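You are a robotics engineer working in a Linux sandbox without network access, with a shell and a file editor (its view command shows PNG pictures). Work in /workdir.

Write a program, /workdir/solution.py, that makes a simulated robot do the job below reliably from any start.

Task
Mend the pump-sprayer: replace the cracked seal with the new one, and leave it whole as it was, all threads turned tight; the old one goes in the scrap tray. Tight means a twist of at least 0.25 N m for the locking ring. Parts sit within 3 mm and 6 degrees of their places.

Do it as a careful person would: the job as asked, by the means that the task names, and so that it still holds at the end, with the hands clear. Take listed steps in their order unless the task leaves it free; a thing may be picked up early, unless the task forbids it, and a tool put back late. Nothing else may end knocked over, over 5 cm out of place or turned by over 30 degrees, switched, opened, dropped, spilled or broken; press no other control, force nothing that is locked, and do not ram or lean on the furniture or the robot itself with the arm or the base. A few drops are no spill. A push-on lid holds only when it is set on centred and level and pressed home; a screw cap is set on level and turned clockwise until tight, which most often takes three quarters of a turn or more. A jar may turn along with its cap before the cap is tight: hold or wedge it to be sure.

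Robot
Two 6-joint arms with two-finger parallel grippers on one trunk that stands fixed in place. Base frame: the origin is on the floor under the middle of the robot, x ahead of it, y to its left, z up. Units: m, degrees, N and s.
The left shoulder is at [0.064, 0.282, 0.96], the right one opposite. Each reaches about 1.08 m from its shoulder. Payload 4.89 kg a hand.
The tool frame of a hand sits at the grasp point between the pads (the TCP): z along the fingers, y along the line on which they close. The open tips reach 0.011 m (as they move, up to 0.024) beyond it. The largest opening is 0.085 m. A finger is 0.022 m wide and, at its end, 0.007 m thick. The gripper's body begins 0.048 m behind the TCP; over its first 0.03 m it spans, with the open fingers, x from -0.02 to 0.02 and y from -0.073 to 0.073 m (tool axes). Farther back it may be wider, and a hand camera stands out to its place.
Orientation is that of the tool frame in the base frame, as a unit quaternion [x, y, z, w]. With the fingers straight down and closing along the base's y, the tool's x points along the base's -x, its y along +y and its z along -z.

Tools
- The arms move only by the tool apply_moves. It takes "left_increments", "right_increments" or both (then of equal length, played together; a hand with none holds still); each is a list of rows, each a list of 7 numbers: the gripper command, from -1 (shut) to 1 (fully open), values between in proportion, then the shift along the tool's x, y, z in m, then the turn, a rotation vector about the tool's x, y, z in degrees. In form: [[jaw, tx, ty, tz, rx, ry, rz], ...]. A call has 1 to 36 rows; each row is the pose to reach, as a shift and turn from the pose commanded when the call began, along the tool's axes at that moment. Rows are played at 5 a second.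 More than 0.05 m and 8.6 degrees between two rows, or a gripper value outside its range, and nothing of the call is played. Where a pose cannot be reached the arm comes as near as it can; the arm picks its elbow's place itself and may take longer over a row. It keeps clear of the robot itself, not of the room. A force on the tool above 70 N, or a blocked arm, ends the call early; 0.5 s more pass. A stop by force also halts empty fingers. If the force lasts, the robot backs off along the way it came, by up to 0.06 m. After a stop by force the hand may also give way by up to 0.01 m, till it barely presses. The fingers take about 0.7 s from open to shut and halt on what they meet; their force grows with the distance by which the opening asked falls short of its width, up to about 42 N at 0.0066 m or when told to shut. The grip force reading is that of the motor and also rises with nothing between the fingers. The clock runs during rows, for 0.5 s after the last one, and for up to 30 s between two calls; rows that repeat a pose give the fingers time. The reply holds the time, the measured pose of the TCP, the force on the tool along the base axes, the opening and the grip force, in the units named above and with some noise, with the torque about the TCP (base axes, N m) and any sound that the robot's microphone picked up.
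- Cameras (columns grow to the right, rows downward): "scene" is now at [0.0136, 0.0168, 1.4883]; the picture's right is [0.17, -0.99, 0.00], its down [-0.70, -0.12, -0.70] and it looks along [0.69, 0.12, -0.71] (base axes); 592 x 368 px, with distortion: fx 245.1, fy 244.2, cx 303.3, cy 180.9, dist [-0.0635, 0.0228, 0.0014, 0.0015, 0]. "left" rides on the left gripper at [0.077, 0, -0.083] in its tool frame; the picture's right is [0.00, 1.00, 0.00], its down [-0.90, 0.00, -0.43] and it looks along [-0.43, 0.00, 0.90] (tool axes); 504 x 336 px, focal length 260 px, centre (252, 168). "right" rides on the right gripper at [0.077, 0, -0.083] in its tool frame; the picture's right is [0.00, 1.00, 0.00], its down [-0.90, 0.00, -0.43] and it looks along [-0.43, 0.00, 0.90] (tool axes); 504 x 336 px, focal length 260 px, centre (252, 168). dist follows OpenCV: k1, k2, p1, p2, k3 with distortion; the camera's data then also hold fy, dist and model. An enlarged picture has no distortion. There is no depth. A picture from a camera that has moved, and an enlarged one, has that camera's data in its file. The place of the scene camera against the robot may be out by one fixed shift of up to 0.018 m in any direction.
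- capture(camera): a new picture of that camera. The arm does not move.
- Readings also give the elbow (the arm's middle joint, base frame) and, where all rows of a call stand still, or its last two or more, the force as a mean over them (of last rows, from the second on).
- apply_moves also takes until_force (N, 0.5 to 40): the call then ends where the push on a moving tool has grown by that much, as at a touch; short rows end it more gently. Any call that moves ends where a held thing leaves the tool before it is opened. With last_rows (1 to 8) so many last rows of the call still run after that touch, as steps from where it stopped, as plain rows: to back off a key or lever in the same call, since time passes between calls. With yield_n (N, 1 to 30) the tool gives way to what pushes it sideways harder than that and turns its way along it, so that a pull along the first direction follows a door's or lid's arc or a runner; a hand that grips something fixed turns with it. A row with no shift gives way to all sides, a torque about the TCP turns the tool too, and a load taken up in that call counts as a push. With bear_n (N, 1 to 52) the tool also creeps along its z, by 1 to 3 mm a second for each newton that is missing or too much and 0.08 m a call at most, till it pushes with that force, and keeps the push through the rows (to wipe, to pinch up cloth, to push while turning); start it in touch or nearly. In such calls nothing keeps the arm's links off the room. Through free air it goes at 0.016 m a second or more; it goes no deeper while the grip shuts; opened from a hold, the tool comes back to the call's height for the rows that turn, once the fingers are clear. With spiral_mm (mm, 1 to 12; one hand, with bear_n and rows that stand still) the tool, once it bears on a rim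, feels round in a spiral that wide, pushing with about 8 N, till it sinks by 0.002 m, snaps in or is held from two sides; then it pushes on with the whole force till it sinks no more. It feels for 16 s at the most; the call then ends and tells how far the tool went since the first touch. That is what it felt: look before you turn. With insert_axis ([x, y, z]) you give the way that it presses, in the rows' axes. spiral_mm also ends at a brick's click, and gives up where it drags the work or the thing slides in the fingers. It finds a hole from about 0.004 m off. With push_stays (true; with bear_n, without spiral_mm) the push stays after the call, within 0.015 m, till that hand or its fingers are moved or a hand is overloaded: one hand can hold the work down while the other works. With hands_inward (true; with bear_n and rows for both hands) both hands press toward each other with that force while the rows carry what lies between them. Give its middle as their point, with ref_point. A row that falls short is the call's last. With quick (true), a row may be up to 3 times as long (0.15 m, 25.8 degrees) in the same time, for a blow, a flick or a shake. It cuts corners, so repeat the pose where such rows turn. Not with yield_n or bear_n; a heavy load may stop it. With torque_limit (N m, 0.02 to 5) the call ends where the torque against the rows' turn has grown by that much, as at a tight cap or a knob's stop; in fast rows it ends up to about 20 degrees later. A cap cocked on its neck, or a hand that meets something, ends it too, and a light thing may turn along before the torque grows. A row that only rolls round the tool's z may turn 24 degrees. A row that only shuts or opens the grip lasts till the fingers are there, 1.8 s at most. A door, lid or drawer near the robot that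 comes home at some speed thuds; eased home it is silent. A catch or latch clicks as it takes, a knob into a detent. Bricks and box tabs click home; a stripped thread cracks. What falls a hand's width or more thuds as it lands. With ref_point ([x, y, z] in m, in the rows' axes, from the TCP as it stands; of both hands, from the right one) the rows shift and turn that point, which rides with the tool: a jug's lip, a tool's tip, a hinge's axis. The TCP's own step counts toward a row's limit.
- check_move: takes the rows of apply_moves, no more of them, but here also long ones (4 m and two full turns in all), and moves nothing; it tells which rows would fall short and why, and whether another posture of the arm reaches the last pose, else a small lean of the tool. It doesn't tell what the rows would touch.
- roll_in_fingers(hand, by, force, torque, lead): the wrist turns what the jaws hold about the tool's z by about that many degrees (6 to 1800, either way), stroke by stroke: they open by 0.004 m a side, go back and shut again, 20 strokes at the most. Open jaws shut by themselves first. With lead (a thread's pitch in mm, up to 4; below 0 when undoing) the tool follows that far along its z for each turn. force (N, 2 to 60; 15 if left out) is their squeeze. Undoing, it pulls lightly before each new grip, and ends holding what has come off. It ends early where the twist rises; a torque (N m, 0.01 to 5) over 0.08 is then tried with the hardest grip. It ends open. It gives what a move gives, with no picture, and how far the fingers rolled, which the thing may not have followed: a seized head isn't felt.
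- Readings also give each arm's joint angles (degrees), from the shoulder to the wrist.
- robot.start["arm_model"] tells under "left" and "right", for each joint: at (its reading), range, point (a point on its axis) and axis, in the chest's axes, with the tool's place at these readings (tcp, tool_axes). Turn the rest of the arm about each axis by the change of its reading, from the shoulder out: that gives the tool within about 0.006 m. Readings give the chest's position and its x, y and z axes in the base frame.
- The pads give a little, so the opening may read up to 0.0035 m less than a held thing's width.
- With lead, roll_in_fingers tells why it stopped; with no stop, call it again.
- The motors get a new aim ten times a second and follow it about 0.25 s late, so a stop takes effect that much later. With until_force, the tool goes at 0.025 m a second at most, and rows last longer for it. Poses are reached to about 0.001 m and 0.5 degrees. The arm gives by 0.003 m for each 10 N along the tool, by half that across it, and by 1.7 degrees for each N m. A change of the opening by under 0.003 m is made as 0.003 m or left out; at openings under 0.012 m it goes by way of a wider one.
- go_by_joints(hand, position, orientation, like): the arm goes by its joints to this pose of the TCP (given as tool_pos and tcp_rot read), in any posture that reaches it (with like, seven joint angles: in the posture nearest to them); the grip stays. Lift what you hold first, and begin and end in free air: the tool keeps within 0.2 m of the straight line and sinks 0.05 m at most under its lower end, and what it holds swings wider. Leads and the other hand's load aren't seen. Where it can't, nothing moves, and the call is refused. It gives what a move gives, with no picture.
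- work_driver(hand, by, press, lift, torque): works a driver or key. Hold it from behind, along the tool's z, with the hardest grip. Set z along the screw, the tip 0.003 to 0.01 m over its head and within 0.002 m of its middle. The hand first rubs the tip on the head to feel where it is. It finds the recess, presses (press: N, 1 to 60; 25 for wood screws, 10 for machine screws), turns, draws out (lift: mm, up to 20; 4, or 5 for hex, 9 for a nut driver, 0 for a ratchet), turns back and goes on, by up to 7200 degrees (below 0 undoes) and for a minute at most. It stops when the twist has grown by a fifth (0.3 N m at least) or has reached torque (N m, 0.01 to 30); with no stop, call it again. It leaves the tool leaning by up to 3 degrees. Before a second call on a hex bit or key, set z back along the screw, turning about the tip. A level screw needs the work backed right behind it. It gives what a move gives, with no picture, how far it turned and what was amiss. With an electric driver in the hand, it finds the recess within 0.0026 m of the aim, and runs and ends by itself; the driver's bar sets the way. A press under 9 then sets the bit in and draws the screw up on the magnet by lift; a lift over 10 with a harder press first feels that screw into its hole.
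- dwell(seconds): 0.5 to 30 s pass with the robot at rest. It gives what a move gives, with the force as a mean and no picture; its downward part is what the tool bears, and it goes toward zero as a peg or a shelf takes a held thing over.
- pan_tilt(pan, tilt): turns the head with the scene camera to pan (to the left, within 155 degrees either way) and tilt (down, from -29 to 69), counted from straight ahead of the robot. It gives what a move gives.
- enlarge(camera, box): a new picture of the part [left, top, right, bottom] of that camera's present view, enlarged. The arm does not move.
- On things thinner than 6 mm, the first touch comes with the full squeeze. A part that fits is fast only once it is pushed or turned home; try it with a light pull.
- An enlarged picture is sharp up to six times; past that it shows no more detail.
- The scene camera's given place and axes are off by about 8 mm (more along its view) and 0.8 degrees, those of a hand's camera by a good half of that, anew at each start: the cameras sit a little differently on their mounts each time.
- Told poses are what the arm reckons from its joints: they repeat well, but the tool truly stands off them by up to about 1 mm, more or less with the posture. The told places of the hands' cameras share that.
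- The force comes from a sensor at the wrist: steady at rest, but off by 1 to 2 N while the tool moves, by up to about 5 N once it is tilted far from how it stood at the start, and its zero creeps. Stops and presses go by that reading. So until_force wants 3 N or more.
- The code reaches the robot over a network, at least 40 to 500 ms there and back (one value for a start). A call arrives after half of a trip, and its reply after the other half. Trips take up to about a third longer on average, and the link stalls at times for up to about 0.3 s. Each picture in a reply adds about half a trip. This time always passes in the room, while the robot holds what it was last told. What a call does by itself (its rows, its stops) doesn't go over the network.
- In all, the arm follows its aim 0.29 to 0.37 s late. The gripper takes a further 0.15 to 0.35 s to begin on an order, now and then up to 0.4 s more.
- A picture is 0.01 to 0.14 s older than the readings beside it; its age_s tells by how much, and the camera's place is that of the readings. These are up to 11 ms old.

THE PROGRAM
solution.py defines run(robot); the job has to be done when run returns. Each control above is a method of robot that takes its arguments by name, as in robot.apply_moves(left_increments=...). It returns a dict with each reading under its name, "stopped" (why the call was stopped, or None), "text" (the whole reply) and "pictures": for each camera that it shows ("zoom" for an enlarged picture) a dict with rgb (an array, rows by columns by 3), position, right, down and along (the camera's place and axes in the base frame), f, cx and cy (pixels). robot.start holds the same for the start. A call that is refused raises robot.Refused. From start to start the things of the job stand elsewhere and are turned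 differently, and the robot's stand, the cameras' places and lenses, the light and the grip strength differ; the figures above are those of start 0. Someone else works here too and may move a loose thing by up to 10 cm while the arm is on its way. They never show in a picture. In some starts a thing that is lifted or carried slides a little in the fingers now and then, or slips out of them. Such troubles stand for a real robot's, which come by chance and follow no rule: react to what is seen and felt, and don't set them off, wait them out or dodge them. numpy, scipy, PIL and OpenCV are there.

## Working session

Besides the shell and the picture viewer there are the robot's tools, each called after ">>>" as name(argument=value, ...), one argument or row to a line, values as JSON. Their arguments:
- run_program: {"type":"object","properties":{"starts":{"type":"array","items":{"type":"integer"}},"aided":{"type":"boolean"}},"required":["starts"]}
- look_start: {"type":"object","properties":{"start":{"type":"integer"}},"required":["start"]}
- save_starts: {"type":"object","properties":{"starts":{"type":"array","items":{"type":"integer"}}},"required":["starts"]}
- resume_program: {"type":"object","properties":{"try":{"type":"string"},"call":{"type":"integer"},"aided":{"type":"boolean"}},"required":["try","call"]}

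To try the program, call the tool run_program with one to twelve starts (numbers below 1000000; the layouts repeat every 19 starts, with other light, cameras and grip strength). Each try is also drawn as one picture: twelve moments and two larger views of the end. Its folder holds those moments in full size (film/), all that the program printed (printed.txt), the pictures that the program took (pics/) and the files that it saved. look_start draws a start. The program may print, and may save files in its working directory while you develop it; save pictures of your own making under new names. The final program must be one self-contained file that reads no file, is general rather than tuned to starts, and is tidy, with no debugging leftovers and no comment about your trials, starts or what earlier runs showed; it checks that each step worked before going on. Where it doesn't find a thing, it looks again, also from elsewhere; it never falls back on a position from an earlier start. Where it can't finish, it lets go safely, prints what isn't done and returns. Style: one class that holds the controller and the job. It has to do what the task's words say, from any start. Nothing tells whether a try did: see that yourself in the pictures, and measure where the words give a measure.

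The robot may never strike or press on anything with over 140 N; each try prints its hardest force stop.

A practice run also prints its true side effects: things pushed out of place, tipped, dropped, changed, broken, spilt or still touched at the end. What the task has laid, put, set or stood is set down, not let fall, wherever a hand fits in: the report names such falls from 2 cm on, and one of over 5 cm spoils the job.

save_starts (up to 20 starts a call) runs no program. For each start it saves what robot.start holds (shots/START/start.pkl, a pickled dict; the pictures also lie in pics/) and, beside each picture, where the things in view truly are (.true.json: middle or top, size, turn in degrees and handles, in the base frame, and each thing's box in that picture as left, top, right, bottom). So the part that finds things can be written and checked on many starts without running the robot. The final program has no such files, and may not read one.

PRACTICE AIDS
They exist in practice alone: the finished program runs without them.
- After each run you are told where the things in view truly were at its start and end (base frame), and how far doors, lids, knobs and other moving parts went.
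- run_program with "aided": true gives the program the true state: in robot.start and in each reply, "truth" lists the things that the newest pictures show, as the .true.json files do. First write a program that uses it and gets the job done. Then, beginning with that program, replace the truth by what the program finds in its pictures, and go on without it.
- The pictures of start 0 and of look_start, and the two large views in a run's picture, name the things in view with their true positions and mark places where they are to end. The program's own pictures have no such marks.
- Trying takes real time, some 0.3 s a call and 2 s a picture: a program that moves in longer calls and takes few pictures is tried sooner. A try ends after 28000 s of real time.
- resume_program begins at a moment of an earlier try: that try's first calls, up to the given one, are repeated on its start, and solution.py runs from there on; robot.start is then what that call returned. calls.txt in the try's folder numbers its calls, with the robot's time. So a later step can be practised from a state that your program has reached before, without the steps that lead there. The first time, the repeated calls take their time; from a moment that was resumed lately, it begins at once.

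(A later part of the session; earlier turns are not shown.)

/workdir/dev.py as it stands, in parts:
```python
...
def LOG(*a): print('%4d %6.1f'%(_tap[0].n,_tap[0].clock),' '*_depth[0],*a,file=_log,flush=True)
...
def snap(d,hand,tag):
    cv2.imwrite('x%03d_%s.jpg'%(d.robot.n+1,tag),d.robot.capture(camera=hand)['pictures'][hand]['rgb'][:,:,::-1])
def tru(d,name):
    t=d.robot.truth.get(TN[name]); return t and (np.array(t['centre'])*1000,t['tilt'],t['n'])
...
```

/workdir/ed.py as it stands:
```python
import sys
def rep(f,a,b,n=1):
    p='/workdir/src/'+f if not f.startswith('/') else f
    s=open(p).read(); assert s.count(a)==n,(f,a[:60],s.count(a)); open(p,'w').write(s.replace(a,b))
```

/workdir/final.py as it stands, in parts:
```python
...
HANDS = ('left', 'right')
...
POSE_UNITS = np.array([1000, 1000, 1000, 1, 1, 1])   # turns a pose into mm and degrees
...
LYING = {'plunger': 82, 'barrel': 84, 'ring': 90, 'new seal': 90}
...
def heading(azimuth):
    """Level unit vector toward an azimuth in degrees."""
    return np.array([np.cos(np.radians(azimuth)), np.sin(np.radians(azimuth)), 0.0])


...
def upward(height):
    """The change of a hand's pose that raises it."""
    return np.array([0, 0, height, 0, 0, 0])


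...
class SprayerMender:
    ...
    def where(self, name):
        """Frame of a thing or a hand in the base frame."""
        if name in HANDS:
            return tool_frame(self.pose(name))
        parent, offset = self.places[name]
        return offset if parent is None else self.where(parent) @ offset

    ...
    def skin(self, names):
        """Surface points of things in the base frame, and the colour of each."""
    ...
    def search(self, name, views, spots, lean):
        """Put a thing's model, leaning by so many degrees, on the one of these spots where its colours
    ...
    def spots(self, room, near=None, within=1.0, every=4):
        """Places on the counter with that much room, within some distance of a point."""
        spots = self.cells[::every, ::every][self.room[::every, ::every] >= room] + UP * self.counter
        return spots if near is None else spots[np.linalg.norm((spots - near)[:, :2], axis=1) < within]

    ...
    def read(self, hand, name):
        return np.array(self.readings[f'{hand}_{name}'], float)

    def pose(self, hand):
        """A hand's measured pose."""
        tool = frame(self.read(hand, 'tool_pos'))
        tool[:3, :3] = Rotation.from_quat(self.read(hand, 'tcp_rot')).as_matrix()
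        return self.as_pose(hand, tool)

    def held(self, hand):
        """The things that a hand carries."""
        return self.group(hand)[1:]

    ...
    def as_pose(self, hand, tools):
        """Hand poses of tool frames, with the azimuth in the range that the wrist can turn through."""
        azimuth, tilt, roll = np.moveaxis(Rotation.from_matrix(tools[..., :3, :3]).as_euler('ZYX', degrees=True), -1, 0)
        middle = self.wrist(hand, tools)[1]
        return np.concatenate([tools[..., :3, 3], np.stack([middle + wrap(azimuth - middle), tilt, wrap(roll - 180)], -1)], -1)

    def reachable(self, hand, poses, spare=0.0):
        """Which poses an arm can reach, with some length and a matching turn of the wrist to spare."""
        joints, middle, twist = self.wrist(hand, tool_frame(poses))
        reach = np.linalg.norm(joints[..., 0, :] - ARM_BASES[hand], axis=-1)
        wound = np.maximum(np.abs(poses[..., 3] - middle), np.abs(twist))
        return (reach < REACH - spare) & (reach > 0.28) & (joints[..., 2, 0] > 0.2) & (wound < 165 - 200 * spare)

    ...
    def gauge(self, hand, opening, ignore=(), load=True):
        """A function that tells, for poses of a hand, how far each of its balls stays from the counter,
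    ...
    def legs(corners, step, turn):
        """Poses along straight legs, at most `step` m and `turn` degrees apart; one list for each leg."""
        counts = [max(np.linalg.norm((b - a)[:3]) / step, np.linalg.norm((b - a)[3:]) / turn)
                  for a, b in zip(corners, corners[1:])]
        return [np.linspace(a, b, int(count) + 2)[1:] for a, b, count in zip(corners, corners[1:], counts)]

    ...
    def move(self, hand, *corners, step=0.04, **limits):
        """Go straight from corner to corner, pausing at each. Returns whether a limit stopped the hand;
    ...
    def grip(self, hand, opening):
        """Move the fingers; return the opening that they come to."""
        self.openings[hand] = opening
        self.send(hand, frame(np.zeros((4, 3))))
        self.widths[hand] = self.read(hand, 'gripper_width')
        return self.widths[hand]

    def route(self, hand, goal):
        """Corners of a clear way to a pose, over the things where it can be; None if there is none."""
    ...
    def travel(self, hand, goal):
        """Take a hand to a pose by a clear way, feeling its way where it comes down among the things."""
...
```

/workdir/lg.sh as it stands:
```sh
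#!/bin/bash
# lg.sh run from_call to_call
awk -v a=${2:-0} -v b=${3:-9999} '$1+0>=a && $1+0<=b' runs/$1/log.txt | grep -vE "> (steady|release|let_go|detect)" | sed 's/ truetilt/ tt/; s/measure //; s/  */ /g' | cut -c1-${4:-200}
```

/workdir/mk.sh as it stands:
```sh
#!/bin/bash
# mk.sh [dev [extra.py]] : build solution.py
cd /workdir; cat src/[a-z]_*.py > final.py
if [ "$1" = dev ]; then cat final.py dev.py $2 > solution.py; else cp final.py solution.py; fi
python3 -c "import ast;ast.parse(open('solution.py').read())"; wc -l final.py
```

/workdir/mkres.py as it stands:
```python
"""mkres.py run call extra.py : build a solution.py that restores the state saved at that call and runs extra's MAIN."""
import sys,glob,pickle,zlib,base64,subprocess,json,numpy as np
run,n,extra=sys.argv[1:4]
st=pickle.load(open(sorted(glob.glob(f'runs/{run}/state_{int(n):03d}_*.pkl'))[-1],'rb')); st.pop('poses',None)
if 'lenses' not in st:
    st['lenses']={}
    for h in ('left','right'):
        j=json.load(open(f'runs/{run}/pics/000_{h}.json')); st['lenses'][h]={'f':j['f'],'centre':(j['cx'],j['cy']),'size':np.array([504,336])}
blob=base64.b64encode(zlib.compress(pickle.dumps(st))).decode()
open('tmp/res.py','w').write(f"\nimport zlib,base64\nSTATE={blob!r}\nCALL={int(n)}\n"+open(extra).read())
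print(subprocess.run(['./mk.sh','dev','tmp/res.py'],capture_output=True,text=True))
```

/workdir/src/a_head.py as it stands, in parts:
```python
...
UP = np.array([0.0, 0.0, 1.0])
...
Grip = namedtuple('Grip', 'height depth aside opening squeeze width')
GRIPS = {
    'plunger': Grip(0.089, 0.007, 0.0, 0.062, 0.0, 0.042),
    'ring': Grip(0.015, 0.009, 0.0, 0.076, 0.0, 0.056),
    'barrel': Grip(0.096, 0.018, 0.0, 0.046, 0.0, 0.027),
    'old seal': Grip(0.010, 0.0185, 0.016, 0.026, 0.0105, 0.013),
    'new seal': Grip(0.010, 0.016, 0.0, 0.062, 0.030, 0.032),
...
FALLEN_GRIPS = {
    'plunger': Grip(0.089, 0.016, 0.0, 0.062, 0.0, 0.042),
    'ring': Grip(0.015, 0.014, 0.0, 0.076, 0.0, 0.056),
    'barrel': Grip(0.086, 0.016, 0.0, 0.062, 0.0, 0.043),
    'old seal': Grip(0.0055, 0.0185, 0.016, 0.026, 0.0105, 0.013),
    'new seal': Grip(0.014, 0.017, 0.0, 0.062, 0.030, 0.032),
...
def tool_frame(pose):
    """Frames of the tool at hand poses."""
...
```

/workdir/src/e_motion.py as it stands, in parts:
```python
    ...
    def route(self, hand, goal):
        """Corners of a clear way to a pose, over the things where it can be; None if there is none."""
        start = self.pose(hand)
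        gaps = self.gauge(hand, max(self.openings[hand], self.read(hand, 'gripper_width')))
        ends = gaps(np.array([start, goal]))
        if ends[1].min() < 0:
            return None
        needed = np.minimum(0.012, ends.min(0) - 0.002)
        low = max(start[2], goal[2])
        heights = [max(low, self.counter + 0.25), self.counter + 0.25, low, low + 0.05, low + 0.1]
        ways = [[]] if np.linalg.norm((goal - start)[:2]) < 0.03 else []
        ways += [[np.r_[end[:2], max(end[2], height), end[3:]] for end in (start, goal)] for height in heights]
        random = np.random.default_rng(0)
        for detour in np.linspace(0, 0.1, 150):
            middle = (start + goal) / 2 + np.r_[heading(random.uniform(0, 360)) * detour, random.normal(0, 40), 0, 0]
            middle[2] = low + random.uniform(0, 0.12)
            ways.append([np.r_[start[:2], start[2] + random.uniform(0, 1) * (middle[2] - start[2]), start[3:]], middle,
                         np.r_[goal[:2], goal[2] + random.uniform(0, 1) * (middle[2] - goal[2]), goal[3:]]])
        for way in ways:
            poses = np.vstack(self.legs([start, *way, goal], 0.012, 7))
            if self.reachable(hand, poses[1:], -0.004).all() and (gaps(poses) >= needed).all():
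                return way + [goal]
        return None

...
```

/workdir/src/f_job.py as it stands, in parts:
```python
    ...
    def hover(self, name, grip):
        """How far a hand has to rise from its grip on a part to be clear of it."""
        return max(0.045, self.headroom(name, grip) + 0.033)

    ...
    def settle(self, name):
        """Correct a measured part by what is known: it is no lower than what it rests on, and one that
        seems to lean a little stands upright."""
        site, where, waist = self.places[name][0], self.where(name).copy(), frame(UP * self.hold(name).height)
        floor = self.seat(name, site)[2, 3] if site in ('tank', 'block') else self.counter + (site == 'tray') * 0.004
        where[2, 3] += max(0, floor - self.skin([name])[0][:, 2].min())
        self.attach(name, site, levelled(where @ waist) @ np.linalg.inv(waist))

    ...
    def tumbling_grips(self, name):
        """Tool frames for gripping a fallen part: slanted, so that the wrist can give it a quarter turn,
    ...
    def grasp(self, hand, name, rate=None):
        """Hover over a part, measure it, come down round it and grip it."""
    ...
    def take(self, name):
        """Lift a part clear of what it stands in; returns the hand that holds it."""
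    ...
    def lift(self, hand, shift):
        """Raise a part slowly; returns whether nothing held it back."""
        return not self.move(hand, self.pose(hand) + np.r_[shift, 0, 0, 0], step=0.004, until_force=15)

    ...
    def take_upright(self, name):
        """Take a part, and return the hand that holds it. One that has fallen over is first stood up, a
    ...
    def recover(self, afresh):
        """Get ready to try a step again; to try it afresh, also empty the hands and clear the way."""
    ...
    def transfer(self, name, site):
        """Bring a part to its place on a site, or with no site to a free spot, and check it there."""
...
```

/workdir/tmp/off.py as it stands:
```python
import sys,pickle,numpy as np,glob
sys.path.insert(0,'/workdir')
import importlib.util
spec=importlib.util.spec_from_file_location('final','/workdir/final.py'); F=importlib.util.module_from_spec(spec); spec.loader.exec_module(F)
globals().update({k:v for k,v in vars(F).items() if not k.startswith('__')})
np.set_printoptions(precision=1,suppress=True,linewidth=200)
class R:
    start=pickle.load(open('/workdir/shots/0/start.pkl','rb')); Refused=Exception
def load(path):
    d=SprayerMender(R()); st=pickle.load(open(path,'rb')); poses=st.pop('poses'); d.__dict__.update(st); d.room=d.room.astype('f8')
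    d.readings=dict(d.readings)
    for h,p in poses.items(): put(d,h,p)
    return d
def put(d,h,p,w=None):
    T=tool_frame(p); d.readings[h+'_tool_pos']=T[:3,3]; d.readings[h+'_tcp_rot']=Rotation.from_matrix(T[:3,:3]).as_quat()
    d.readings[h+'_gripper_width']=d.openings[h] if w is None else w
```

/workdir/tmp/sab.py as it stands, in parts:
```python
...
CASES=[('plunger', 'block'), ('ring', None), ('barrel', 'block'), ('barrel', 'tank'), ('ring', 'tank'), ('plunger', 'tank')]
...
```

```bash
cd /workdir && grep -n -B4 "left the tool" runs/073_start401/log.txt | cut -c1-170 | head -8; cat > tmp/t1.py <<'E'
from off import *
for run,name in (('073_start400','barrel'),('073_start403','plunger'),('073_start408','plunger'),('073_start401','plunger')):
    d=load(sorted(glob.glob(f'runs/{run}/state_*_make_room.pkl'))[-1])
    print(run,{k:(np.round(d.where(k)[:2,3]*1000).tolist()) for k,v in d.places.items() if v[0] is None},d.where(name)[:3,2]*100)
    d.settle(name)
    tools=d.tumbling_grips(name)
    for hand in HANDS[:1]:
        poses=d.as_pose(hand,tools)
        rise=d.hover(name,tools[0,:3,3])
        for p in poses:
            st=p+np.linspace(0,1,5)[:,None]*upward(rise)
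            g=d.gauge(hand,0.062,[name],load=False)(st)
            print(hand,p*POSE_UNITS,d.reachable(hand,st,0.003).all(),round(g.min()*1000,1),[int(i) for i in np.unravel_index(g.argmin(),g.shape)])
E
PYTHONPATH=tmp:$PYTHONPATH python3 tmp/t1.py
```

```text
224- 182  464.4     guarded left free short [ 0.   0.2 -1.6] z 966.5 F [ 0.1 -0.1 -0.7]
225- 183  464.4     measure new seal on left: ok e0.94 c1.00 at [567.8 -40.3 935.8] lean 3.1 moved [-1.3 -2.6 -2.9] err [ 0.  -1.   2.8] truetilt 1 rel [ 2.8 -0.2 30.7] w
226- 183  464.4   > set_down left new seal tank
227- 183  464.4    travel left [ 683.3   73.6 1115.   239.1    3.     0.1]
228: 184  466.8       !! apply_moves ['heard: thud', 'stopped in row 8 (left hand): the held thing left the tool; the commanded pose is now the measured one']
229: 184  466.8    RAISE set_down RuntimeError('the left hand was stopped: stopped in row 8 (left hand): the held thing left the tool; the commanded pose is now the measu
073_start400 {'tank': [654.0, 21.0], 'barrel': [553.0, -59.0], 'ring': [474.0, -73.0], 'block': [531.0, 151.0], 'tray': [431.0, 43.0], 'new seal': [556.0, -115.0]} [-90.2  41.3  12.2]
left [475.8 -23.9 948.8 155.4   0.    0. ] True -4.5 [0, 8]
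left [475.8 -23.9 948.8 -24.6   0.    0. ] False -4.5 [0, 2]
left [468.6 -20.6 946.7 155.4  30.    0. ] True -4.4 [0, 8]
left [467.3 -20.  945.8 155.4  36.    0. ] True -4.7 [0, 8]
073_start403 {'tank': [698.0, 95.0], 'plunger': [625.0, -66.0], 'block': [533.0, 150.0], 'tray': [505.0, -72.0], 'new seal': [703.0, -101.0]} [-78.1  60.8  14.2]
left [556.  -12.  949.5 142.1   0.    0. ] True -2.5 [0, 8]
left [556.  -12.  949.5 322.1   0.    0. ] False -2.5 [0, 2]
left [549.7  -7.1 947.3 142.1  30.    0. ] True -4.7 [0, 10]
left [548.5  -6.3 946.4 142.1  36.    0. ] True -4.4 [0, 10]
073_start408 {'tank': [640.0, 4.0], 'plunger': [526.0, -34.0], 'block': [496.0, 184.0], 'tray': [450.0, 20.0], 'new seal': [615.0, -137.0]} [52.7 83.8 14.4]
left [572.6  40.3 949.3  57.8   0.    0. ] True -22.1 [0, 7]
left [572.6  40.3 949.3 237.8   0.    0. ] True -22.1 [0, 15]
left [576.9  47.1 947.2  57.8  30.    0. ] True -36.9 [0, 16]
left [577.6  48.3 946.3  57.8  36.    0. ] True -34.2 [1, 16]
073_start401 {'tank': [701.0, 96.0], 'plunger': [630.0, 110.0], 'block': [497.0, 258.0], 'tray': [408.0, 113.0]} [69.7 70.2 14.5]
left [692.5 172.6 947.8  45.2   0.    0. ] True -28.0 [0, 16]
left [692.5 172.6 947.8 225.2   0.    0. ] True -28.0 [0, 16]
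left [698.1 178.3 945.7  45.2  30.    0. ] True -31.0 [0, 22]
left [699.1 179.3 944.8  45.2  36.    0. ] True -48.6 [0, 22]
```

```bash
cd /workdir && for f in $(grep -l "left the tool" runs/0[4-7]*/log.txt); do python3 - "$f" <<'E'
import sys,re
L=open(sys.argv[1]).read().split('\n')
for i,l in enumerate(L):
    if '!!' in l and 'left the tool' in l:
        ctx=[x for x in L[:i] if re.search(r'> (set_down|grasp|take|release|strip)',x)][-1]
        print(sys.argv[1][5:17],ctx.split('>')[1],'|',l.split('!!')[1][12:70],'| RAISE' if 'RAISE' in L[i+1] else '')
E
done; ls -d runs/0[4-7]*/ | wc -l
```

```text
048_start239  grasp right tank |  ['stopped in row 6 (right hand): the held thing left the  
050_start380  set_down left old seal tray |  ['heard: thud', 'stopped in row 1 (left hand): the held t | RAISE
050_start380  grasp left old seal |  ['stopped in row 1 (left hand): the held thing left the t | RAISE
061_start417  set_down left new seal tank |  ['heard: thud', 'stopped in row 10 (left hand): the held  | RAISE
061_start417  set_down left new seal tank |  ['stopped in row 5 (left hand): the held thing left the t 
061_start422  grasp right tank |  ['stopped in row 8 (right hand): the held thing left the  
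073_start401  set_down left new seal tank |  ['heard: thud', 'stopped in row 8 (left hand): the held t | RAISE
85
```

```bash
cd /workdir && cat > tmp/p.py <<'E'
from ed import rep
rep('a_head.py','''    'plunger': Grip(0.089, 0.016, 0.0, 0.062, 0.0, 0.042),''','''    'plunger': Grip(0.089, 0.016, 0.0, 0.053, 0.0, 0.042),''')
rep('a_head.py','''    'barrel': Grip(0.086, 0.016, 0.0, 0.062, 0.0, 0.043),''','''    'barrel': Grip(0.086, 0.016, 0.0, 0.053, 0.0, 0.043),''')
E
PYTHONPATH=.:$PYTHONPATH python3 tmp/p.py
cat > tmp/x2.py <<'E'
def throw(s,name,rng,target):
    keep=GRIPS[name],FALLEN_GRIPS[name]
    if name=='old seal': GRIPS[name]=GRIPS['new seal']; FALLEN_GRIPS[name]=FALLEN_GRIPS['new seal']
    try: hand=s.take(name)
    finally: GRIPS[name],FALLEN_GRIPS[name]=keep
    planned=s.pose(hand).copy(); planned[:3]=s.where(target)[:3,3]+UP*0.26; planned[3]+=rng.uniform(-30,30)
    way=s.route(hand,planned)
    pts=np.vstack(s.legs([s.pose(hand),*way],0.04,7))
    k=int(rng.integers(4,max(len(pts)-3,5)))
    tools=tool_frame(np.vstack([s.pose(hand),pts[:k+4]])[:37]); sh=np.linalg.inv(tools[0])@tools[1:]
    jaw=np.full(len(sh),np.clip(s.openings[hand]/0.0425-1,-1,1)); jaw[max(k-2,0):]=0.5
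    rows=np.column_stack([jaw,sh[:,:3,3],Rotation.from_matrix(sh[:,:3,:3]).as_rotvec(degrees=True)]).tolist()
    s.readings=s.robot.apply_moves(**{hand+'_increments':rows}); s.openings[hand]=0.064
    s.readings=s.robot.dwell(seconds=2.5); snap(s,'scene','drop'); snap(s,hand,'drop'); LOG('DROPPED',name,tru(s,name)); print('dropped',name,tru(s,name))
def MAIN(d):
    rng=np.random.default_rng(SEED)
    for i in range(N):
        for name,site in CASES:
            throw(d,name,rng,'tank')
            d.recover(False)
            d.transfer(name,site); print('  ok',tru(d,name))
SEED=1; N=5; CASES=[('new seal',None),('old seal','tray')]
E
ls runs/061_start4{13,14,15,18,26}/state_1[5-9]*_transfer.pkl; python3 mkres.py 055_start400 167 tmp/x2.py | cut -c1-200
```

```text
runs/061_start413/state_185_transfer.pkl
runs/061_start414/state_166_transfer.pkl
runs/061_start414/state_190_transfer.pkl
runs/061_start415/state_153_transfer.pkl
runs/061_start415/state_178_transfer.pkl
runs/061_start415/state_199_transfer.pkl
runs/061_start418/state_167_transfer.pkl
runs/061_start418/state_192_transfer.pkl
runs/061_start426/state_167_transfer.pkl
runs/061_start426/state_192_transfer.pkl
CompletedProcess(args=['./mk.sh', 'dev', 'tmp/res.py'], returncode=0, stdout='1654 final.py\n', stderr='')
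```

>>> resume_program(
  try="055_start400",
  call=167,
  aided=true,
)

```text
start 400: the program ran to its end; ended at 549 s after 38 calls; force stops 0; side effects: ps seal is still touched; picture: runs/074_start400/film.png
truly, at the start (base frame, m): pump sprayer tank middle [0.679, -0.061, 0.985], turned -70.0 degrees; new seal middle [0.557, -0.116, 0.917], turned 121.0 degrees; pump barrel middle [0.678, -0.057, 1.036], turned -70.0 degrees; pump plunger middle [0.678, -0.057, 1.069], turned -70.0 degrees; locking ring middle [0.678, -0.057, 1.061], turned -70.0 degrees; scrap top [0.434, 0.041, 0.914], turned -69.0 degrees; parts block middle [0.532, 0.151, 0.935], turned -45.0 degrees; scrap tray middle [0.434, 0.041, 0.922], turned -69.0 degrees
truly, at the end (base frame, m): pump sprayer tank middle [0.642, -0.017, 0.985], turned -68.0 degrees; new seal middle [0.642, -0.104, 0.946], turned -91.0 degrees; pump barrel middle [0.553, 0.172, 0.967], turned -135.0 degrees; pump plunger middle [0.514, 0.131, 0.964], turned -75.0 degrees; locking ring middle [0.475, -0.07, 0.925], turned 45.0 degrees; cracked seal middle [0.437, 0.038, 0.921], turned -85.0 degrees; scrap top [0.433, 0.042, 0.914], turned -69.0 degrees; scrap tray middle [0.433, 0.042, 0.922], turned -69.0 degrees; leaflet middle [0.858, 0.071, 1.043], turned -43.0 degrees; parts block middle [0.532, 0.151, 0.935], turned -45.0 degrees
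truly, parts that move: sink unit cupboard door turns from 0 (shut) to 94 (open) degrees: 0 at the start, 0 to 0 on the way, 0 at the end
dropped new seal (array([ 642., -104.,  917.]), 0, 182)
Trying again: there is no clear way for the left hand.
Trying again: there is no clear way for the left hand.
Trying again: there is no clear way for the left hand.
Trying again: there is no clear way for the left hand.
Trying again: there is no clear way for the left hand.
Trying again: there is no clear way for the left hand.
Traceback (most recent call last):
  File "solution.py", line 1736, in run
    try: MAIN(d)
         ~~~~^^^
  File "solution.py", line 1764, in MAIN
    d.transfer(name,site); print('  ok',tru(d,name))
    ~~~~~~~~~~^^^^^^^^^^^
  File "solution.py", line 1718, in g
    r=f(s,*a,**k)
  File "solution.py", line 1386, in transfer
    raise RuntimeError(trouble)
RuntimeError: there is no clear way for the left hand
```

```bash
cd /workdir && ./lg.sh 074_start400 182 230 190 | grep -vE "guarded left free|on tank: FAIL|1269|1229|tank on None|block on None|tray on None|ring on None" | head -30
```

```text
 182 487.9 DROPPED new seal (array([ 642., -104., 917.]), 0, 182)
 182 487.9 > review
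 194 508.7 travel left [ 360. 420. 1300. 180. 0. 0.]
 195 513.0 new seal on None: ok e0.85 c0.89 at [ 641.9 -103.9 908.5] lean 0.8 moved [-0. 0.2 -1. ] err [-0. 0. -1.5] tt 0 
 195 513.0 > make_room
 195 513.0 > transfer new seal None
 195 513.0 > take_upright new seal
 195 513.0 > take new seal
 195 513.0 > grasp left new seal
 195 513.0 travel left [ 638.5 -107.4 980. 224. 18. -0. ]
 198 537.1 new seal on None: ok e0.97 c1.00 at [ 641.9 -103.5 908.6] lean 0.9 moved [-0.2 0.5 -1.1] err [-0. 0.5 -1.4] tt 0 
 201 542.1 new seal on None: ok e0.94 c0.97 at [ 641.9 -103.3 909.3] lean 0.6 moved [-0.1 0.2 -0.5] err [ 0. 0.7 -0.7] tt 0 
 203 546.1 grip left 0.03 -> 0.0297 N 9.5 F [-0.2 0. 2.5]
 203 546.1 lift [0.0, 0.0, 30.0]
 205 548.9 new seal on left: ok e0.99 c1.00 at [ 641.2 -103.8 938.8] lean 0.2 moved [-0.9 -0.6 -0.1] err [-0.7 0.2 -0.2] tt 0 rel [ 4.1 0.3 25.7] w 29.7 N 10.0
 205 548.9 > set_down left new seal None
 205 548.9 travel left [606.1 273.6 965.2 194.5 18.2 -0.2]
 205 548.9 RAISE set_down RuntimeError('there is no clear way for the left hand')
 205 548.9 > review
 205 548.9 travel left [ 360. 420. 1300. 180. 0. 0.]
 205 548.9 RAISE review RuntimeError('there is no clear way for the left hand')
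 205 548.9 > review
 205 548.9 travel left [ 360. 420. 1300. 180. 0. 0.]
 205 548.9 RAISE review RuntimeError('there is no clear way for the left hand')
 205 548.9 > review
 205 548.9 travel left [ 360. 420. 1300. 180. 0. 0.]
 205 548.9 RAISE review RuntimeError('there is no clear way for the left hand')
 205 548.9 > review
 205 548.9 travel left [ 360. 420. 1300. 180. 0. 0.]
 205 548.9 RAISE review RuntimeError('there is no clear way for the left hand')
```

View /workdir/runs/074_start400/film.png

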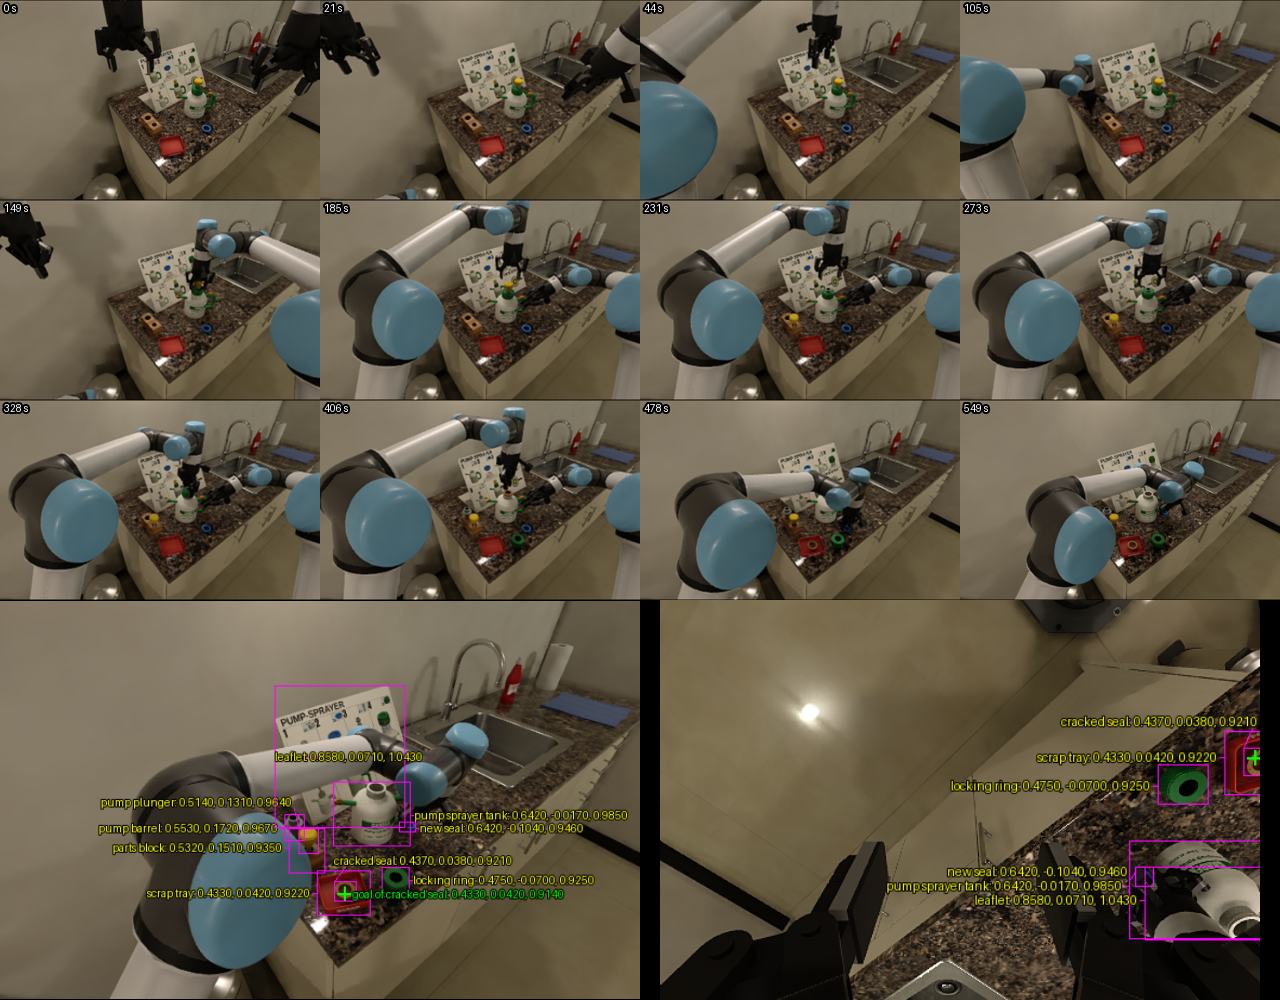

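```bash
cd /workdir && cat > tmp/p.py <<'E'
from ed import rep
rep('e_motion.py','''        needed = np.minimum(0.012, ends.min(0) - 0.002)
        low = max(start[2], goal[2])
''','''        low = max(start[2], goal[2])
''')
rep('e_motion.py','''        random = np.random.default_rng(0)
        for detour in''','''        for distance, azimuth in itertools.product((0.015, 0.035), range(0, 360, 30)):
            aside = start + np.r_[heading(azimuth) * distance, 0, 0, 0]
            ways.append([aside] + [np.r_[end[:2], heights[0], end[3:]] for end in (aside, goal)])
        random = np.random.default_rng(0)
        for detour in''')
rep('e_motion.py','''        for way in ways:
            poses = np.vstack(self.legs([start, *way, goal], 0.012, 7))
''','''        for margin, way in itertools.product((0.012, 0.004), ways):
            poses = np.vstack(self.legs([start, *way, goal], 0.012, 7))
            needed = np.minimum(margin, ends.min(0) - 0.002)
''')
E
PYTHONPATH=.:$PYTHONPATH python3 tmp/p.py; python3 mkres.py 055_start400 167 tmp/x2.py | cut -c1-200
```

```text
CompletedProcess(args=['./mk.sh', 'dev', 'tmp/res.py'], returncode=0, stdout='1657 final.py\n', stderr='')
```

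>>> resume_program(
  try="055_start400",
  call=167,
  aided=true,
)

```text
start 400: the program ran to its end; ended at 1024 s after 202 calls; force stops 0; side effects: ps seal on the floor; picture: runs/075_start400/film.png
truly, at the start (base frame, m): pump sprayer tank middle [0.679, -0.061, 0.985], turned -70.0 degrees; new seal middle [0.557, -0.116, 0.917], turned 121.0 degrees; pump barrel middle [0.678, -0.057, 1.036], turned -70.0 degrees; pump plunger middle [0.678, -0.057, 1.069], turned -70.0 degrees; locking ring middle [0.678, -0.057, 1.061], turned -70.0 degrees; scrap top [0.434, 0.041, 0.914], turned -69.0 degrees; parts block middle [0.532, 0.151, 0.935], turned -45.0 degrees; scrap tray middle [0.434, 0.041, 0.922], turned -69.0 degrees
truly, at the end (base frame, m): pump sprayer tank middle [0.641, -0.015, 0.985], turned -70.0 degrees; new seal middle [0.311, 0.12, 0.007], turned -179.0 degrees; pump barrel middle [0.553, 0.172, 0.967], turned -135.0 degrees; pump plunger middle [0.514, 0.131, 0.964], turned -75.0 degrees; locking ring middle [0.475, -0.07, 0.925], turned 45.0 degrees; cracked seal middle [0.431, 0.039, 0.921], turned -101.0 degrees; scrap top [0.432, 0.04, 0.914], turned -69.0 degrees; scrap tray middle [0.432, 0.04, 0.922], turned -69.0 degrees; parts block middle [0.532, 0.151, 0.935], turned -45.0 degrees
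truly, parts that move: sink unit cupboard door turns from 0 (shut) to 94 (open) degrees: 0 at the start, 0 to 0 on the way, 0 at the end
dropped new seal (array([758.,  15., 932.]), 80, 182)
Trying again: the left hand cannot get at the new seal.
  ok (array([611., 275., 917.]), 0, 267)
dropped old seal (array([529.,  13., 917.]), 0, 281)
  ok (array([431.,  39., 921.]), 0, 317)
dropped new seal (array([311., 120.,   7.]), 180, 331)
ecent call last):
  File "solution.py", line 1739, in run
    try: MAIN(d)
         ~~~~^^^
  File "solution.py", line 1766, in MAIN
    d.recover(False)
    ~~~~~~~~~^^^^^^^
  File "solution.py", line 1356, in recover
    self.review()
    ~~~~~~~~~~~^^
  File "solution.py", line 1721, in g
    r=f(s,*a,**k)
  File "solution.py", line 1052, in review
    self.find(name)
    ~~~~~~~~~^^^^^^
  File "solution.py", line 1721, in g
    r=f(s,*a,**k)
  File "solution.py", line 1024, in find
    raise RuntimeError(f'the {name} is nowhere to be seen')
RuntimeError: the new seal is nowhere to be seen
```

```bash
cd /workdir && cat tmp/slides.py; for b in 050 055 061; do python3 tmp/slides.py $b; done | cut -c1-170 | head -70
```

```text
import glob,re,sys
for f in sorted(glob.glob('runs/'+sys.argv[1]+'_*/log.txt')):
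    out=[];cur=None
    for l in open(f):
        m=re.match(r'\s*(\d+)\s+([\d.]+)\s+measure (.+?) on (left|right): (\w+).*rel \[(.*?)\] w ([\d.]+) N ([\d.]+)',l)
        if m:
            n=m[3]; z=float(m[6].split()[2])
            if cur!=n: out.append('| '+n[:7]); cur=n
            out.append('%.0f'%z+('' if m[5]=='ok' else '?'))
        if '!!' in l and 'left the tool' in l: out.append('LEFT')
        if '> release' in l: cur=None
    print(f[5:-8],' '.join(out))
050_start380 | plunger 96 96 | ring 26 26 | barrel 115 117 | old sea 30 LEFT 30 31 29 LEFT | old sea 30 32 31 | new sea 26 24 | barrel 115 114 | ring 25 25 | plunger 97 1
050_start381 | plunger 98 98 | ring 25 24 | barrel 114 113 | old sea 30 31 | new sea 29 30 | barrel 114 114 | ring 25 25 | plunger 98 97
050_start382 | plunger 95 96 | ring 25 25 | barrel 113 113 | old sea 30 30 | new sea 27 27 | barrel 115 114 | ring 24 24 | plunger 96 97
050_start384 | plunger 96 95 | ring 25 25 | barrel 116 115 | old sea 29 29
050_start388 | plunger 96 100 | ring 26 25 | barrel 116 116 | old sea 28 28 | new sea 27 26 | barrel 115 115 | ring 24 24 | plunger 96 96
050_start389 | plunger 96 96 96 | ring 25 25 | barrel 114 113 | old sea 29 28 | new sea 26 26 | barrel 115 114 | ring 24 24 | plunger 98 97
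050_start390 | plunger 96 96 | ring 25 24 | barrel 114 115 | old sea 30 31 | new sea 25 25 | barrel 115 115 | ring 24 24 | plunger 96 97
050_start391 | plunger 96 96 | ring 25 18 | barrel 115 115 | old sea 29 30 | new sea 26 26 | barrel 115 114 | ring 25 18 | plunger 96 100
050_start394 | plunger 97 97 | ring 25 25 | barrel 115 115 | old sea 30 34 | new sea 27 27 | barrel 115 117 | ring 25 25 | plunger 97 97
050_start396 | plunger 96 96 | ring 26 25 | barrel 114 114 | old sea 29 30 | new sea 27 27 | barrel 115 114 | ring 25 25 | plunger 96 95
055_start399 | plunger 95 95 | ring 25 26 | barrel 115 115 | old sea 30 30 | new sea 28 30 | barrel 114 113 | ring 24 24 | plunger 97 96
055_start400 | plunger 96 96 | ring 26 26 | barrel 114 113 | old sea 30 29 | new sea 27 26 | barrel 115 114 | ring 24 24 | plunger 96 96
055_start401 | plunger 95 95 | ring 26 26 | barrel 114 113 | old sea 29 28 | new sea 27 27 | barrel 115 113 | barrel 114 113 | barrel 114 113 | ring 24 24 | plunger 95 96
055_start403 | plunger 97 96 | ring 25 25 | barrel 116 115 | old sea 30 32 | new sea 27 28 | barrel 113 113 | ring 24 24 | plunger 95 96
055_start407 | plunger 97 97 | ring 25 25 | barrel 114 114 | old sea 30 30 | new sea 26 26 | barrel 115 115 | ring 25 25 | plunger 96 96
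055_start408 | plunger 96 97 96 | ring 25 25 | barrel 113 113 | old sea 30 31 | new sea 26 27 | barrel 116 114 | ring 24 25 | plunger 97 104
055_start409 | plunger 97 96 | ring 26 25 | barrel 116 116 | old sea 30 31 | new sea 25 25 | barrel 115 114 | ring 25 25 | plunger 96 96
055_start410 | plunger 97 97 | ring 25 25 25 25 | barrel 116 116 | old sea 29 29 | new sea 26 27 | barrel 116 114 | ring 24 24 | plunger 97 97
055_start411 | plunger 96 96 96 | ring 26 26 | barrel 114 115 | old sea 31 29 | new sea 26 25 | barrel 115 115 | ring 25 25 | plunger 97 97
055_start412 | plunger 96 97 97 | ring 24 24 | barrel 113 113 | old sea 29 29 | new sea 27 28 | barrel 114 115 | ring 24 24 | plunger 96 98
061_start413 | plunger 98 100 | ring 25 26 | barrel 114 114 | old sea 29 34 | old sea 27 28 | new sea 27 26 | barrel 115 115 | ring 24 24 | plunger 96 97
061_start414 | plunger 96 96 | ring 24 25 | barrel 115 115 | old sea 30 30 | new sea 26 26 | barrel 116 114 | ring 23 24 | plunger 96 97
061_start415 | plunger 97 96 | ring 25 24 | barrel 114 114 | old sea 30 30 | new sea 26 26 | barrel 114 113 | ring 25 25 | plunger 98 97
061_start417 | plunger 97 98 | ring 26 26 | barrel 114 114 | old sea 30 32 | new sea 26 LEFT 33 29 | new sea 27 28 | new sea 27 23 25 LEFT 24 16 14 21 21 22 28 28 27 27 2
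061_start418 | plunger 96 97 | ring 25 25 | barrel 116 116 | old sea 29 29 | new sea 27 27 | barrel 116 114 | ring 24 25 | plunger 96 97
061_start419 | plunger 96 97 | ring 25 25 | barrel 113 113 | old sea 30 31 | new sea 27 27 | barrel 114 114 | ring 24 24 | plunger 96 97
061_start420 | plunger 96 97 97 | ring 26 26 | barrel 116 116 | old sea 30 30 | new sea 25 25 | barrel 116 114 | ring 25 25 | plunger 97 97
061_start422 LEFT
061_start426 | plunger 96 96 | ring 26 26 | barrel 115 116 | old sea 29 30 | new sea 26 26 | barrel 115 114 | ring 24 24 | plunger 96 96
061_start427 | plunger 97 97 | ring 26 26 | barrel 113 114 | old sea 29 30 | new sea 27 27 | barrel 114 114 | ring 24 24 | plunger 97 97
061_start428 | plunger 96 96 | ring 26 26 | barrel 115 115 | old sea 29 31 | new sea 25 25 | barrel 115 115 | ring 24 24 | plunger 96 95
061_start429 | plunger 96 96 | ring 25 24 | barrel 115 114 | old sea 30 30 | new sea 28 28 | barrel 116 114 | ring 24 24 | plunger 96 96
```

```bash
cd /workdir && cat > tmp/x2.py <<'E'
def throw(s,name,rng):
    keep=GRIPS[name],FALLEN_GRIPS[name]
    if name=='old seal': GRIPS[name]=GRIPS['new seal']; FALLEN_GRIPS[name]=FALLEN_GRIPS['new seal']; LYING[name]=90
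    try: hand=s.take_upright(name)
    finally: GRIPS[name],FALLEN_GRIPS[name]=keep; LYING.pop('old seal',None)
    spot=s.spots(0.08,(s.where('tank')[:3,3]+s.where('tray')[:3,3])/2,0.15); others=cKDTree(s.skin([n for n in s.places if n not in s.held(hand)])[0][:,:2])
    spot=spot[others.query(spot[:,:2])[0]>0.03]
    for _ in range(50):
        p=spot[rng.integers(len(spot))]
        goal=np.r_[p[:2],s.counter+rng.uniform(0.07,0.11),rng.uniform(60,220),rng.uniform(-65,-50),0]
        if s.reachable(hand,goal) and s.route(hand,goal): break
    s.travel(hand,goal); s.grip(hand,0.07)
    s.readings=s.robot.dwell(seconds=1.5); s.move(hand,goal+upward(0.1)); snap(s,'scene','drop'); snap(s,hand,'drop'); LOG('DROPPED',name,tru(s,name)); print('dropped',name,tru(s,name))
def MAIN(d):
    rng=np.random.default_rng(SEED)
    for i in range(N):
        for name,site in CASES:
            throw(d,name,rng)
            d.recover(False)
            d.transfer(name,site); print('  ok',tru(d,name))
SEED=1; N=4; CASES=[('old seal','tray'),('new seal',None)]
E
python3 mkres.py 055_start400 167 tmp/x2.py | cut -c1-200
```

```text
CompletedProcess(args=['./mk.sh', 'dev', 'tmp/res.py'], returncode=0, stdout='1657 final.py\n', stderr='')
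```

>>> resume_program(
  try="055_start400",
  call=167,
  aided=true,
)

```text
start 400: the program ran to its end; ended at 1018 s after 217 calls; force stops 0; side effects: none; picture: runs/076_start400/film.png
truly, at the start (base frame, m): pump sprayer tank middle [0.679, -0.061, 0.985], turned -70.0 degrees; new seal middle [0.557, -0.116, 0.917], turned 121.0 degrees; pump barrel middle [0.678, -0.057, 1.036], turned -70.0 degrees; pump plunger middle [0.678, -0.057, 1.069], turned -70.0 degrees; locking ring middle [0.678, -0.057, 1.061], turned -70.0 degrees; scrap top [0.434, 0.041, 0.914], turned -69.0 degrees; parts block middle [0.532, 0.151, 0.935], turned -45.0 degrees; scrap tray middle [0.434, 0.041, 0.922], turned -69.0 degrees
truly, at the end (base frame, m): pump sprayer tank middle [0.647, -0.015, 0.985], turned -73.0 degrees; new seal middle [0.611, 0.274, 0.917], turned 135.0 degrees; pump barrel middle [0.552, 0.172, 0.967], turned -135.0 degrees; pump plunger middle [0.513, 0.131, 0.964], turned -76.0 degrees; locking ring middle [0.475, -0.07, 0.925], turned 45.0 degrees; cracked seal middle [0.446, 0.121, 0.928], turned 78.0 degrees; scrap top [0.434, 0.038, 0.914], turned -68.0 degrees; scrap tray middle [0.434, 0.038, 0.922], turned -68.0 degrees; parts block middle [0.532, 0.151, 0.935], turned -45.0 degrees; leaflet middle [0.86, 0.079, 1.043], turned -45.0 degrees
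truly, parts that move: sink unit cupboard door turns from 0 (shut) to 94 (open) degrees: 0 at the start, 0 to 0 on the way, 0 at the end
dropped old seal (array([591., 126., 917.]), 0, 183)
  ok (array([429.,  43., 921.]), 0, 219)
dropped new seal (array([631., 124., 919.]), 8, 236)
  ok (array([610., 275., 917.]), 0, 268)
dropped old seal (array([513.,  72., 917.]), 0, 285)
  ok (array([435.,  38., 921.]), 0, 321)
dropped new seal (array([571., -46., 917.]), 0, 339)
  ok (array([611., 274., 917.]), 0, 370)
on.py", line 1764, in MAIN
    throw(d,name,rng)
    ~~~~~^^^^^^^^^^^^
  File "solution.py", line 1759, in throw
    s.readings=s.robot.dwell(seconds=1.5); s.move(hand,goal+upward(0.1)); snap(s,'scene','drop'); snap(s,hand,'drop'); LOG('DROPPED',name,tru(s,name)); print('dropped',name,tru(s,name))
                                           ~~~~~~^^^^^^^^^^^^^^^^^^^^^^^
  File "solution.py", line 1702, in move
    r=super().move(hand,*c,**k)
  File "solution.py", line 820, in move
    raise RuntimeError(f'the {hand} hand fell short of its aim')
RuntimeError: the left hand fell short of its aim
```

```bash
cd /workdir && cat > tmp/x2.py <<'E'
def throw(s,name,rng):
    keep=GRIPS[name],FALLEN_GRIPS[name]; hand='left'
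    if name=='old seal': GRIPS[name]=GRIPS['new seal']; FALLEN_GRIPS[name]=FALLEN_GRIPS['new seal']
    try:
        s.grasp(hand,name,lambda t: np.where(s.as_pose(hand,t)[:,4]>15,0,np.inf)); s.lift(hand,UP*0.04)
    finally: GRIPS[name],FALLEN_GRIPS[name]=keep
    spot=s.spots(0.08,(s.where('tank')[:3,3]+s.where('tray')[:3,3])/2,0.2); others=cKDTree(s.skin([n for n in s.places if n not in s.held(hand)])[0][:,:2])
    spot=spot[others.query(spot[:,:2])[0]>0.05]
    for _ in range(80):
        p=spot[rng.integers(len(spot))]
        goal=np.r_[p[:2],s.counter+0.07,rng.uniform(20,220),-85,0]
        if s.reachable(hand,goal,0.03) and s.reachable(hand,goal+upward(0.1),0.03) and s.route(hand,goal): break
    s.travel(hand,goal); s.grip(hand,0.07)
    s.readings=s.robot.dwell(seconds=1.5); s.move(hand,goal+upward(0.1)); snap(s,'scene','drop'); snap(s,hand,'drop'); LOG('DROPPED',name,tru(s,name)); print('dropped',name,tru(s,name))
def MAIN(d):
    rng=np.random.default_rng(SEED)
    for name,site in CASES:
        try:
            throw(d,name,rng)
            d.recover(False)
            d.transfer(name,site); print('  ok',tru(d,name))
        except RuntimeError as e: print('FAILED',e); d.recover(True)
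SEED=2; CASES=[('old seal','tray'),('new seal',None),('new seal',None),('old seal','tray'),('new seal','tank')]
E
python3 mkres.py 055_start400 167 tmp/x2.py | cut -c1-200
```

```text
CompletedProcess(args=['./mk.sh', 'dev', 'tmp/res.py'], returncode=0, stdout='1657 final.py\n', stderr='')
```

>>> resume_program(
  try="055_start400",
  call=167,
  aided=true,
)

```text
start 400: the program ran to its end; ended at 944 s after 180 calls; force stops 0; side effects: ps seal is still touched; picture: runs/077_start400/film.png
truly, at the start (base frame, m): pump sprayer tank middle [0.679, -0.061, 0.985], turned -70.0 degrees; new seal middle [0.557, -0.116, 0.917], turned 121.0 degrees; pump barrel middle [0.678, -0.057, 1.036], turned -70.0 degrees; pump plunger middle [0.678, -0.057, 1.069], turned -70.0 degrees; locking ring middle [0.678, -0.057, 1.061], turned -70.0 degrees; scrap top [0.434, 0.041, 0.914], turned -69.0 degrees; parts block middle [0.532, 0.151, 0.935], turned -45.0 degrees; scrap tray middle [0.434, 0.041, 0.922], turned -69.0 degrees
truly, at the end (base frame, m): pump sprayer tank middle [0.655, -0.024, 0.985], turned -66.0 degrees; new seal middle [0.552, 0.3, 1.145], turned -97.0 degrees; pump barrel middle [0.553, 0.172, 0.967], turned -135.0 degrees; pump plunger middle [0.514, 0.131, 0.964], turned -75.0 degrees; locking ring middle [0.474, -0.073, 0.925], turned 45.0 degrees; cracked seal middle [0.432, 0.04, 0.921], turned -168.0 degrees; scrap top [0.433, 0.04, 0.914], turned -69.0 degrees; parts block middle [0.532, 0.151, 0.935], turned -45.0 degrees; scrap tray middle [0.433, 0.04, 0.922], turned -69.0 degrees; leaflet middle [0.866, 0.073, 1.043], turned -44.0 degrees
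truly, parts that move: sink unit cupboard door turns from 0 (shut) to 94 (open) degrees: 0 at the start, 0 to 0 on the way, 0 at the end
dropped old seal (array([537.,  17., 917.]), 180, 183)
solution.py:1696: RuntimeWarning: invalid value encountered in arccos
  LOG('measure %s on %s: %s e%.2f c%.2f at %s lean %.1f moved %s'%(name,par,'ok' if ok else 'FAIL',s._e,s._c,T[:3,3]*1000,np.degrees(np.arccos(min(1,T[2,2]))),(T-T0)[:3,3]*1000),err+(' p%.2f'%s._p if name=='tank' else ''),('rel %s'%(s.places[name][1][:3,3]*1000) if par else ''),('w %.1f N %.1f'%(s.read(par,'gripper_width')*1000,s.read(par,'finger_force')) if par in HANDS else ''))
  ok (array([432.,  40., 921.]), 180, 219)
dropped new seal (array([555.,  40., 917.]), 180, 235)
Trying again: the left hand was stopped: stopped in row 17 (left hand): the arm was blocked (forearm on something outside); the commanded pose is now the measured one.
Trying again: the left hand was stopped: stopped in row 20 (left hand): the arm was blocked (forearm on something outside); the commanded pose is now the measured one.
Trying again: the left hand was stopped: stopped in row 20 (left hand): the arm was blocked (forearm on something outside); the commanded pose is now the measured one.
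Trying again: the left hand was stopped: stopped in row 20 (left hand): the arm was blocked (forearm on something outside); the commanded pose is now the measured one.
Trying again: the left hand was stopped: stopped in row 20 (left hand): the arm was blocked (forearm on something outside); the commanded pose is now the measured one.
Trying again: the left hand was stopped: stopped in row 20 (left hand): the arm was blocked (forearm on something outside); the commanded pose is now the measured one.
FAILED the left hand was stopped: stopped in row 20 (left hand): the arm was blocked (forearm on something outside); the commanded pose is now the measured one
ravel',hand,goal*(1000,1000,1000,1,1,1)); return super().travel(hand,goal)
                                                           ~~~~~~~~~~~~~~^^^^^^^^^^^
  File "solution.py", line 870, in travel
    self.move(hand, *way)
    ~~~~~~~~~^^^^^^^^^^^^
  File "solution.py", line 1702, in move
    r=super().move(hand,*c,**k)
  File "solution.py", line 818, in move
    raise RuntimeError(f'the {hand} hand was stopped: {stopped}')
RuntimeError: the left hand was stopped: stopped in row 20 (left hand): the arm was blocked (forearm on something outside); the commanded pose is now the measured one
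```

```bash
cd /workdir && ./lg.sh 077_start400 235 275 190 | grep -vE "guarded left free|on tank: FAIL|1269|1229|tank on None|block on None|tray on None|ring on None" | head -30; ls runs/077_start400/film
```

```text
 235 630.7 DROPPED new seal (array([555., 40., 917.]), 180, 235)
 235 630.7 > review
 247 652.7 travel left [ 360. 420. 1300. 180. 0. 0.]
 248 656.9 new seal on None: ok e0.91 c0.95 at [553.5 39.9 905.5] lean 1.2 moved [ 0. -0.3 -4. ] err [-1.6 -0. -4.5] tt 180 
 248 656.9 > make_room
 248 656.9 > transfer new seal None
 248 656.9 > take_upright new seal
 248 656.9 > take new seal
 248 656.9 > grasp left new seal
 248 656.9 travel left [553.3 40. 980.9 174.1 0. 0. ]
 251 685.2 new seal on None: ok e0.97 c1.00 at [555.1 39.6 921.8] lean 179.7 moved [ 1.7 -0.4 11.9] err [ 0. -0.3 -2.2] tt 180 
 251 685.2 travel left [547.1 36.5 983.2 202.1 30. -0. ]
 253 688.0 new seal on None: ok e0.98 c1.00 at [555.7 40.2 922.2] lean 179.6 moved [ 0.6 0.5 -1.5] err [ 0.7 0.2 -1.8] tt 180 
 253 688.0 travel left [548.3 35.9 983.2 210.5 30. 0. ]
 255 690.1 new seal on None: ok e0.97 c1.00 at [555.5 40.8 922.2] lean 179.8 moved [-0.2 0.6 -1.5] err [ 0.5 0.8 -1.8] tt 180 
 258 695.1 new seal on None: ok e0.95 c1.00 at [555.5 40.3 923. ] lean 179.7 moved [-0. -0.5 -0.6] err [ 0.4 0.3 -1. ] tt 180 
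 260 699.3 grip left 0.03 -> 0.0301 N 9.2 F [-1. 0.5 2.8]
 260 699.3 lift [0.0, 0.0, 30.0]
 262 702.1 new seal on left: ok e0.96 c1.00 at [554.2 40.2 952.9] lean 179.2 moved [-1.5 -0.3 0.1] err [-1.9 0.2 -0.1] tt 180 rel [ 0.9 0.8 16.8] w 30.1 N 8.9
 262 702.1 > set_down left new seal None
 262 702.1 travel left [631.4 279.9 969.6 196.6 -59.5 -1.4]
 263 707.7 !! apply_moves ['the left forearm leant on something, up to 85 N', 'hardest press of base, trunk or arm so far: 45 N', 'stops so far: 1', 'stopped in row 17 (left hand): the arm w
 263 707.7 RAISE set_down RuntimeError('the left hand was stopped: stopped in row 17 (left hand): the arm was blocked (forearm on something outside); the commanded pose is now the measured o
 263 707.7 RAISE take_upright RuntimeError('the left hand was stopped: stopped in row 17 (left hand): the arm was blocked (forearm on something outside); the commanded pose is now the measur
 263 707.7 > review
 264 711.9 !! apply_moves ['hardest press of base, trunk or arm so far: 45 N', 'stops so far: 1']
 266 715.4 !! apply_moves ['hardest press of base, trunk or arm so far: 45 N', 'stops so far: 1']
 268 718.3 !! apply_moves ['hardest press of base, trunk or arm so far: 45 N', 'stops so far: 1']
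 270 722.0 !! apply_moves ['hardest press of base, trunk or arm so far: 45 N', 'stops so far: 1']
 272 726.5 !! apply_moves ['hardest press of base, trunk or arm so far: 45 N', 'stops so far: 1']
00_456s.png
01_482s.png
02_517s.png
03_550s.png
04_581s.png
05_631s.png
06_671s.png
07_748s.png
08_788s.png
09_830s.png
10_922s.png
11_944s.png
```

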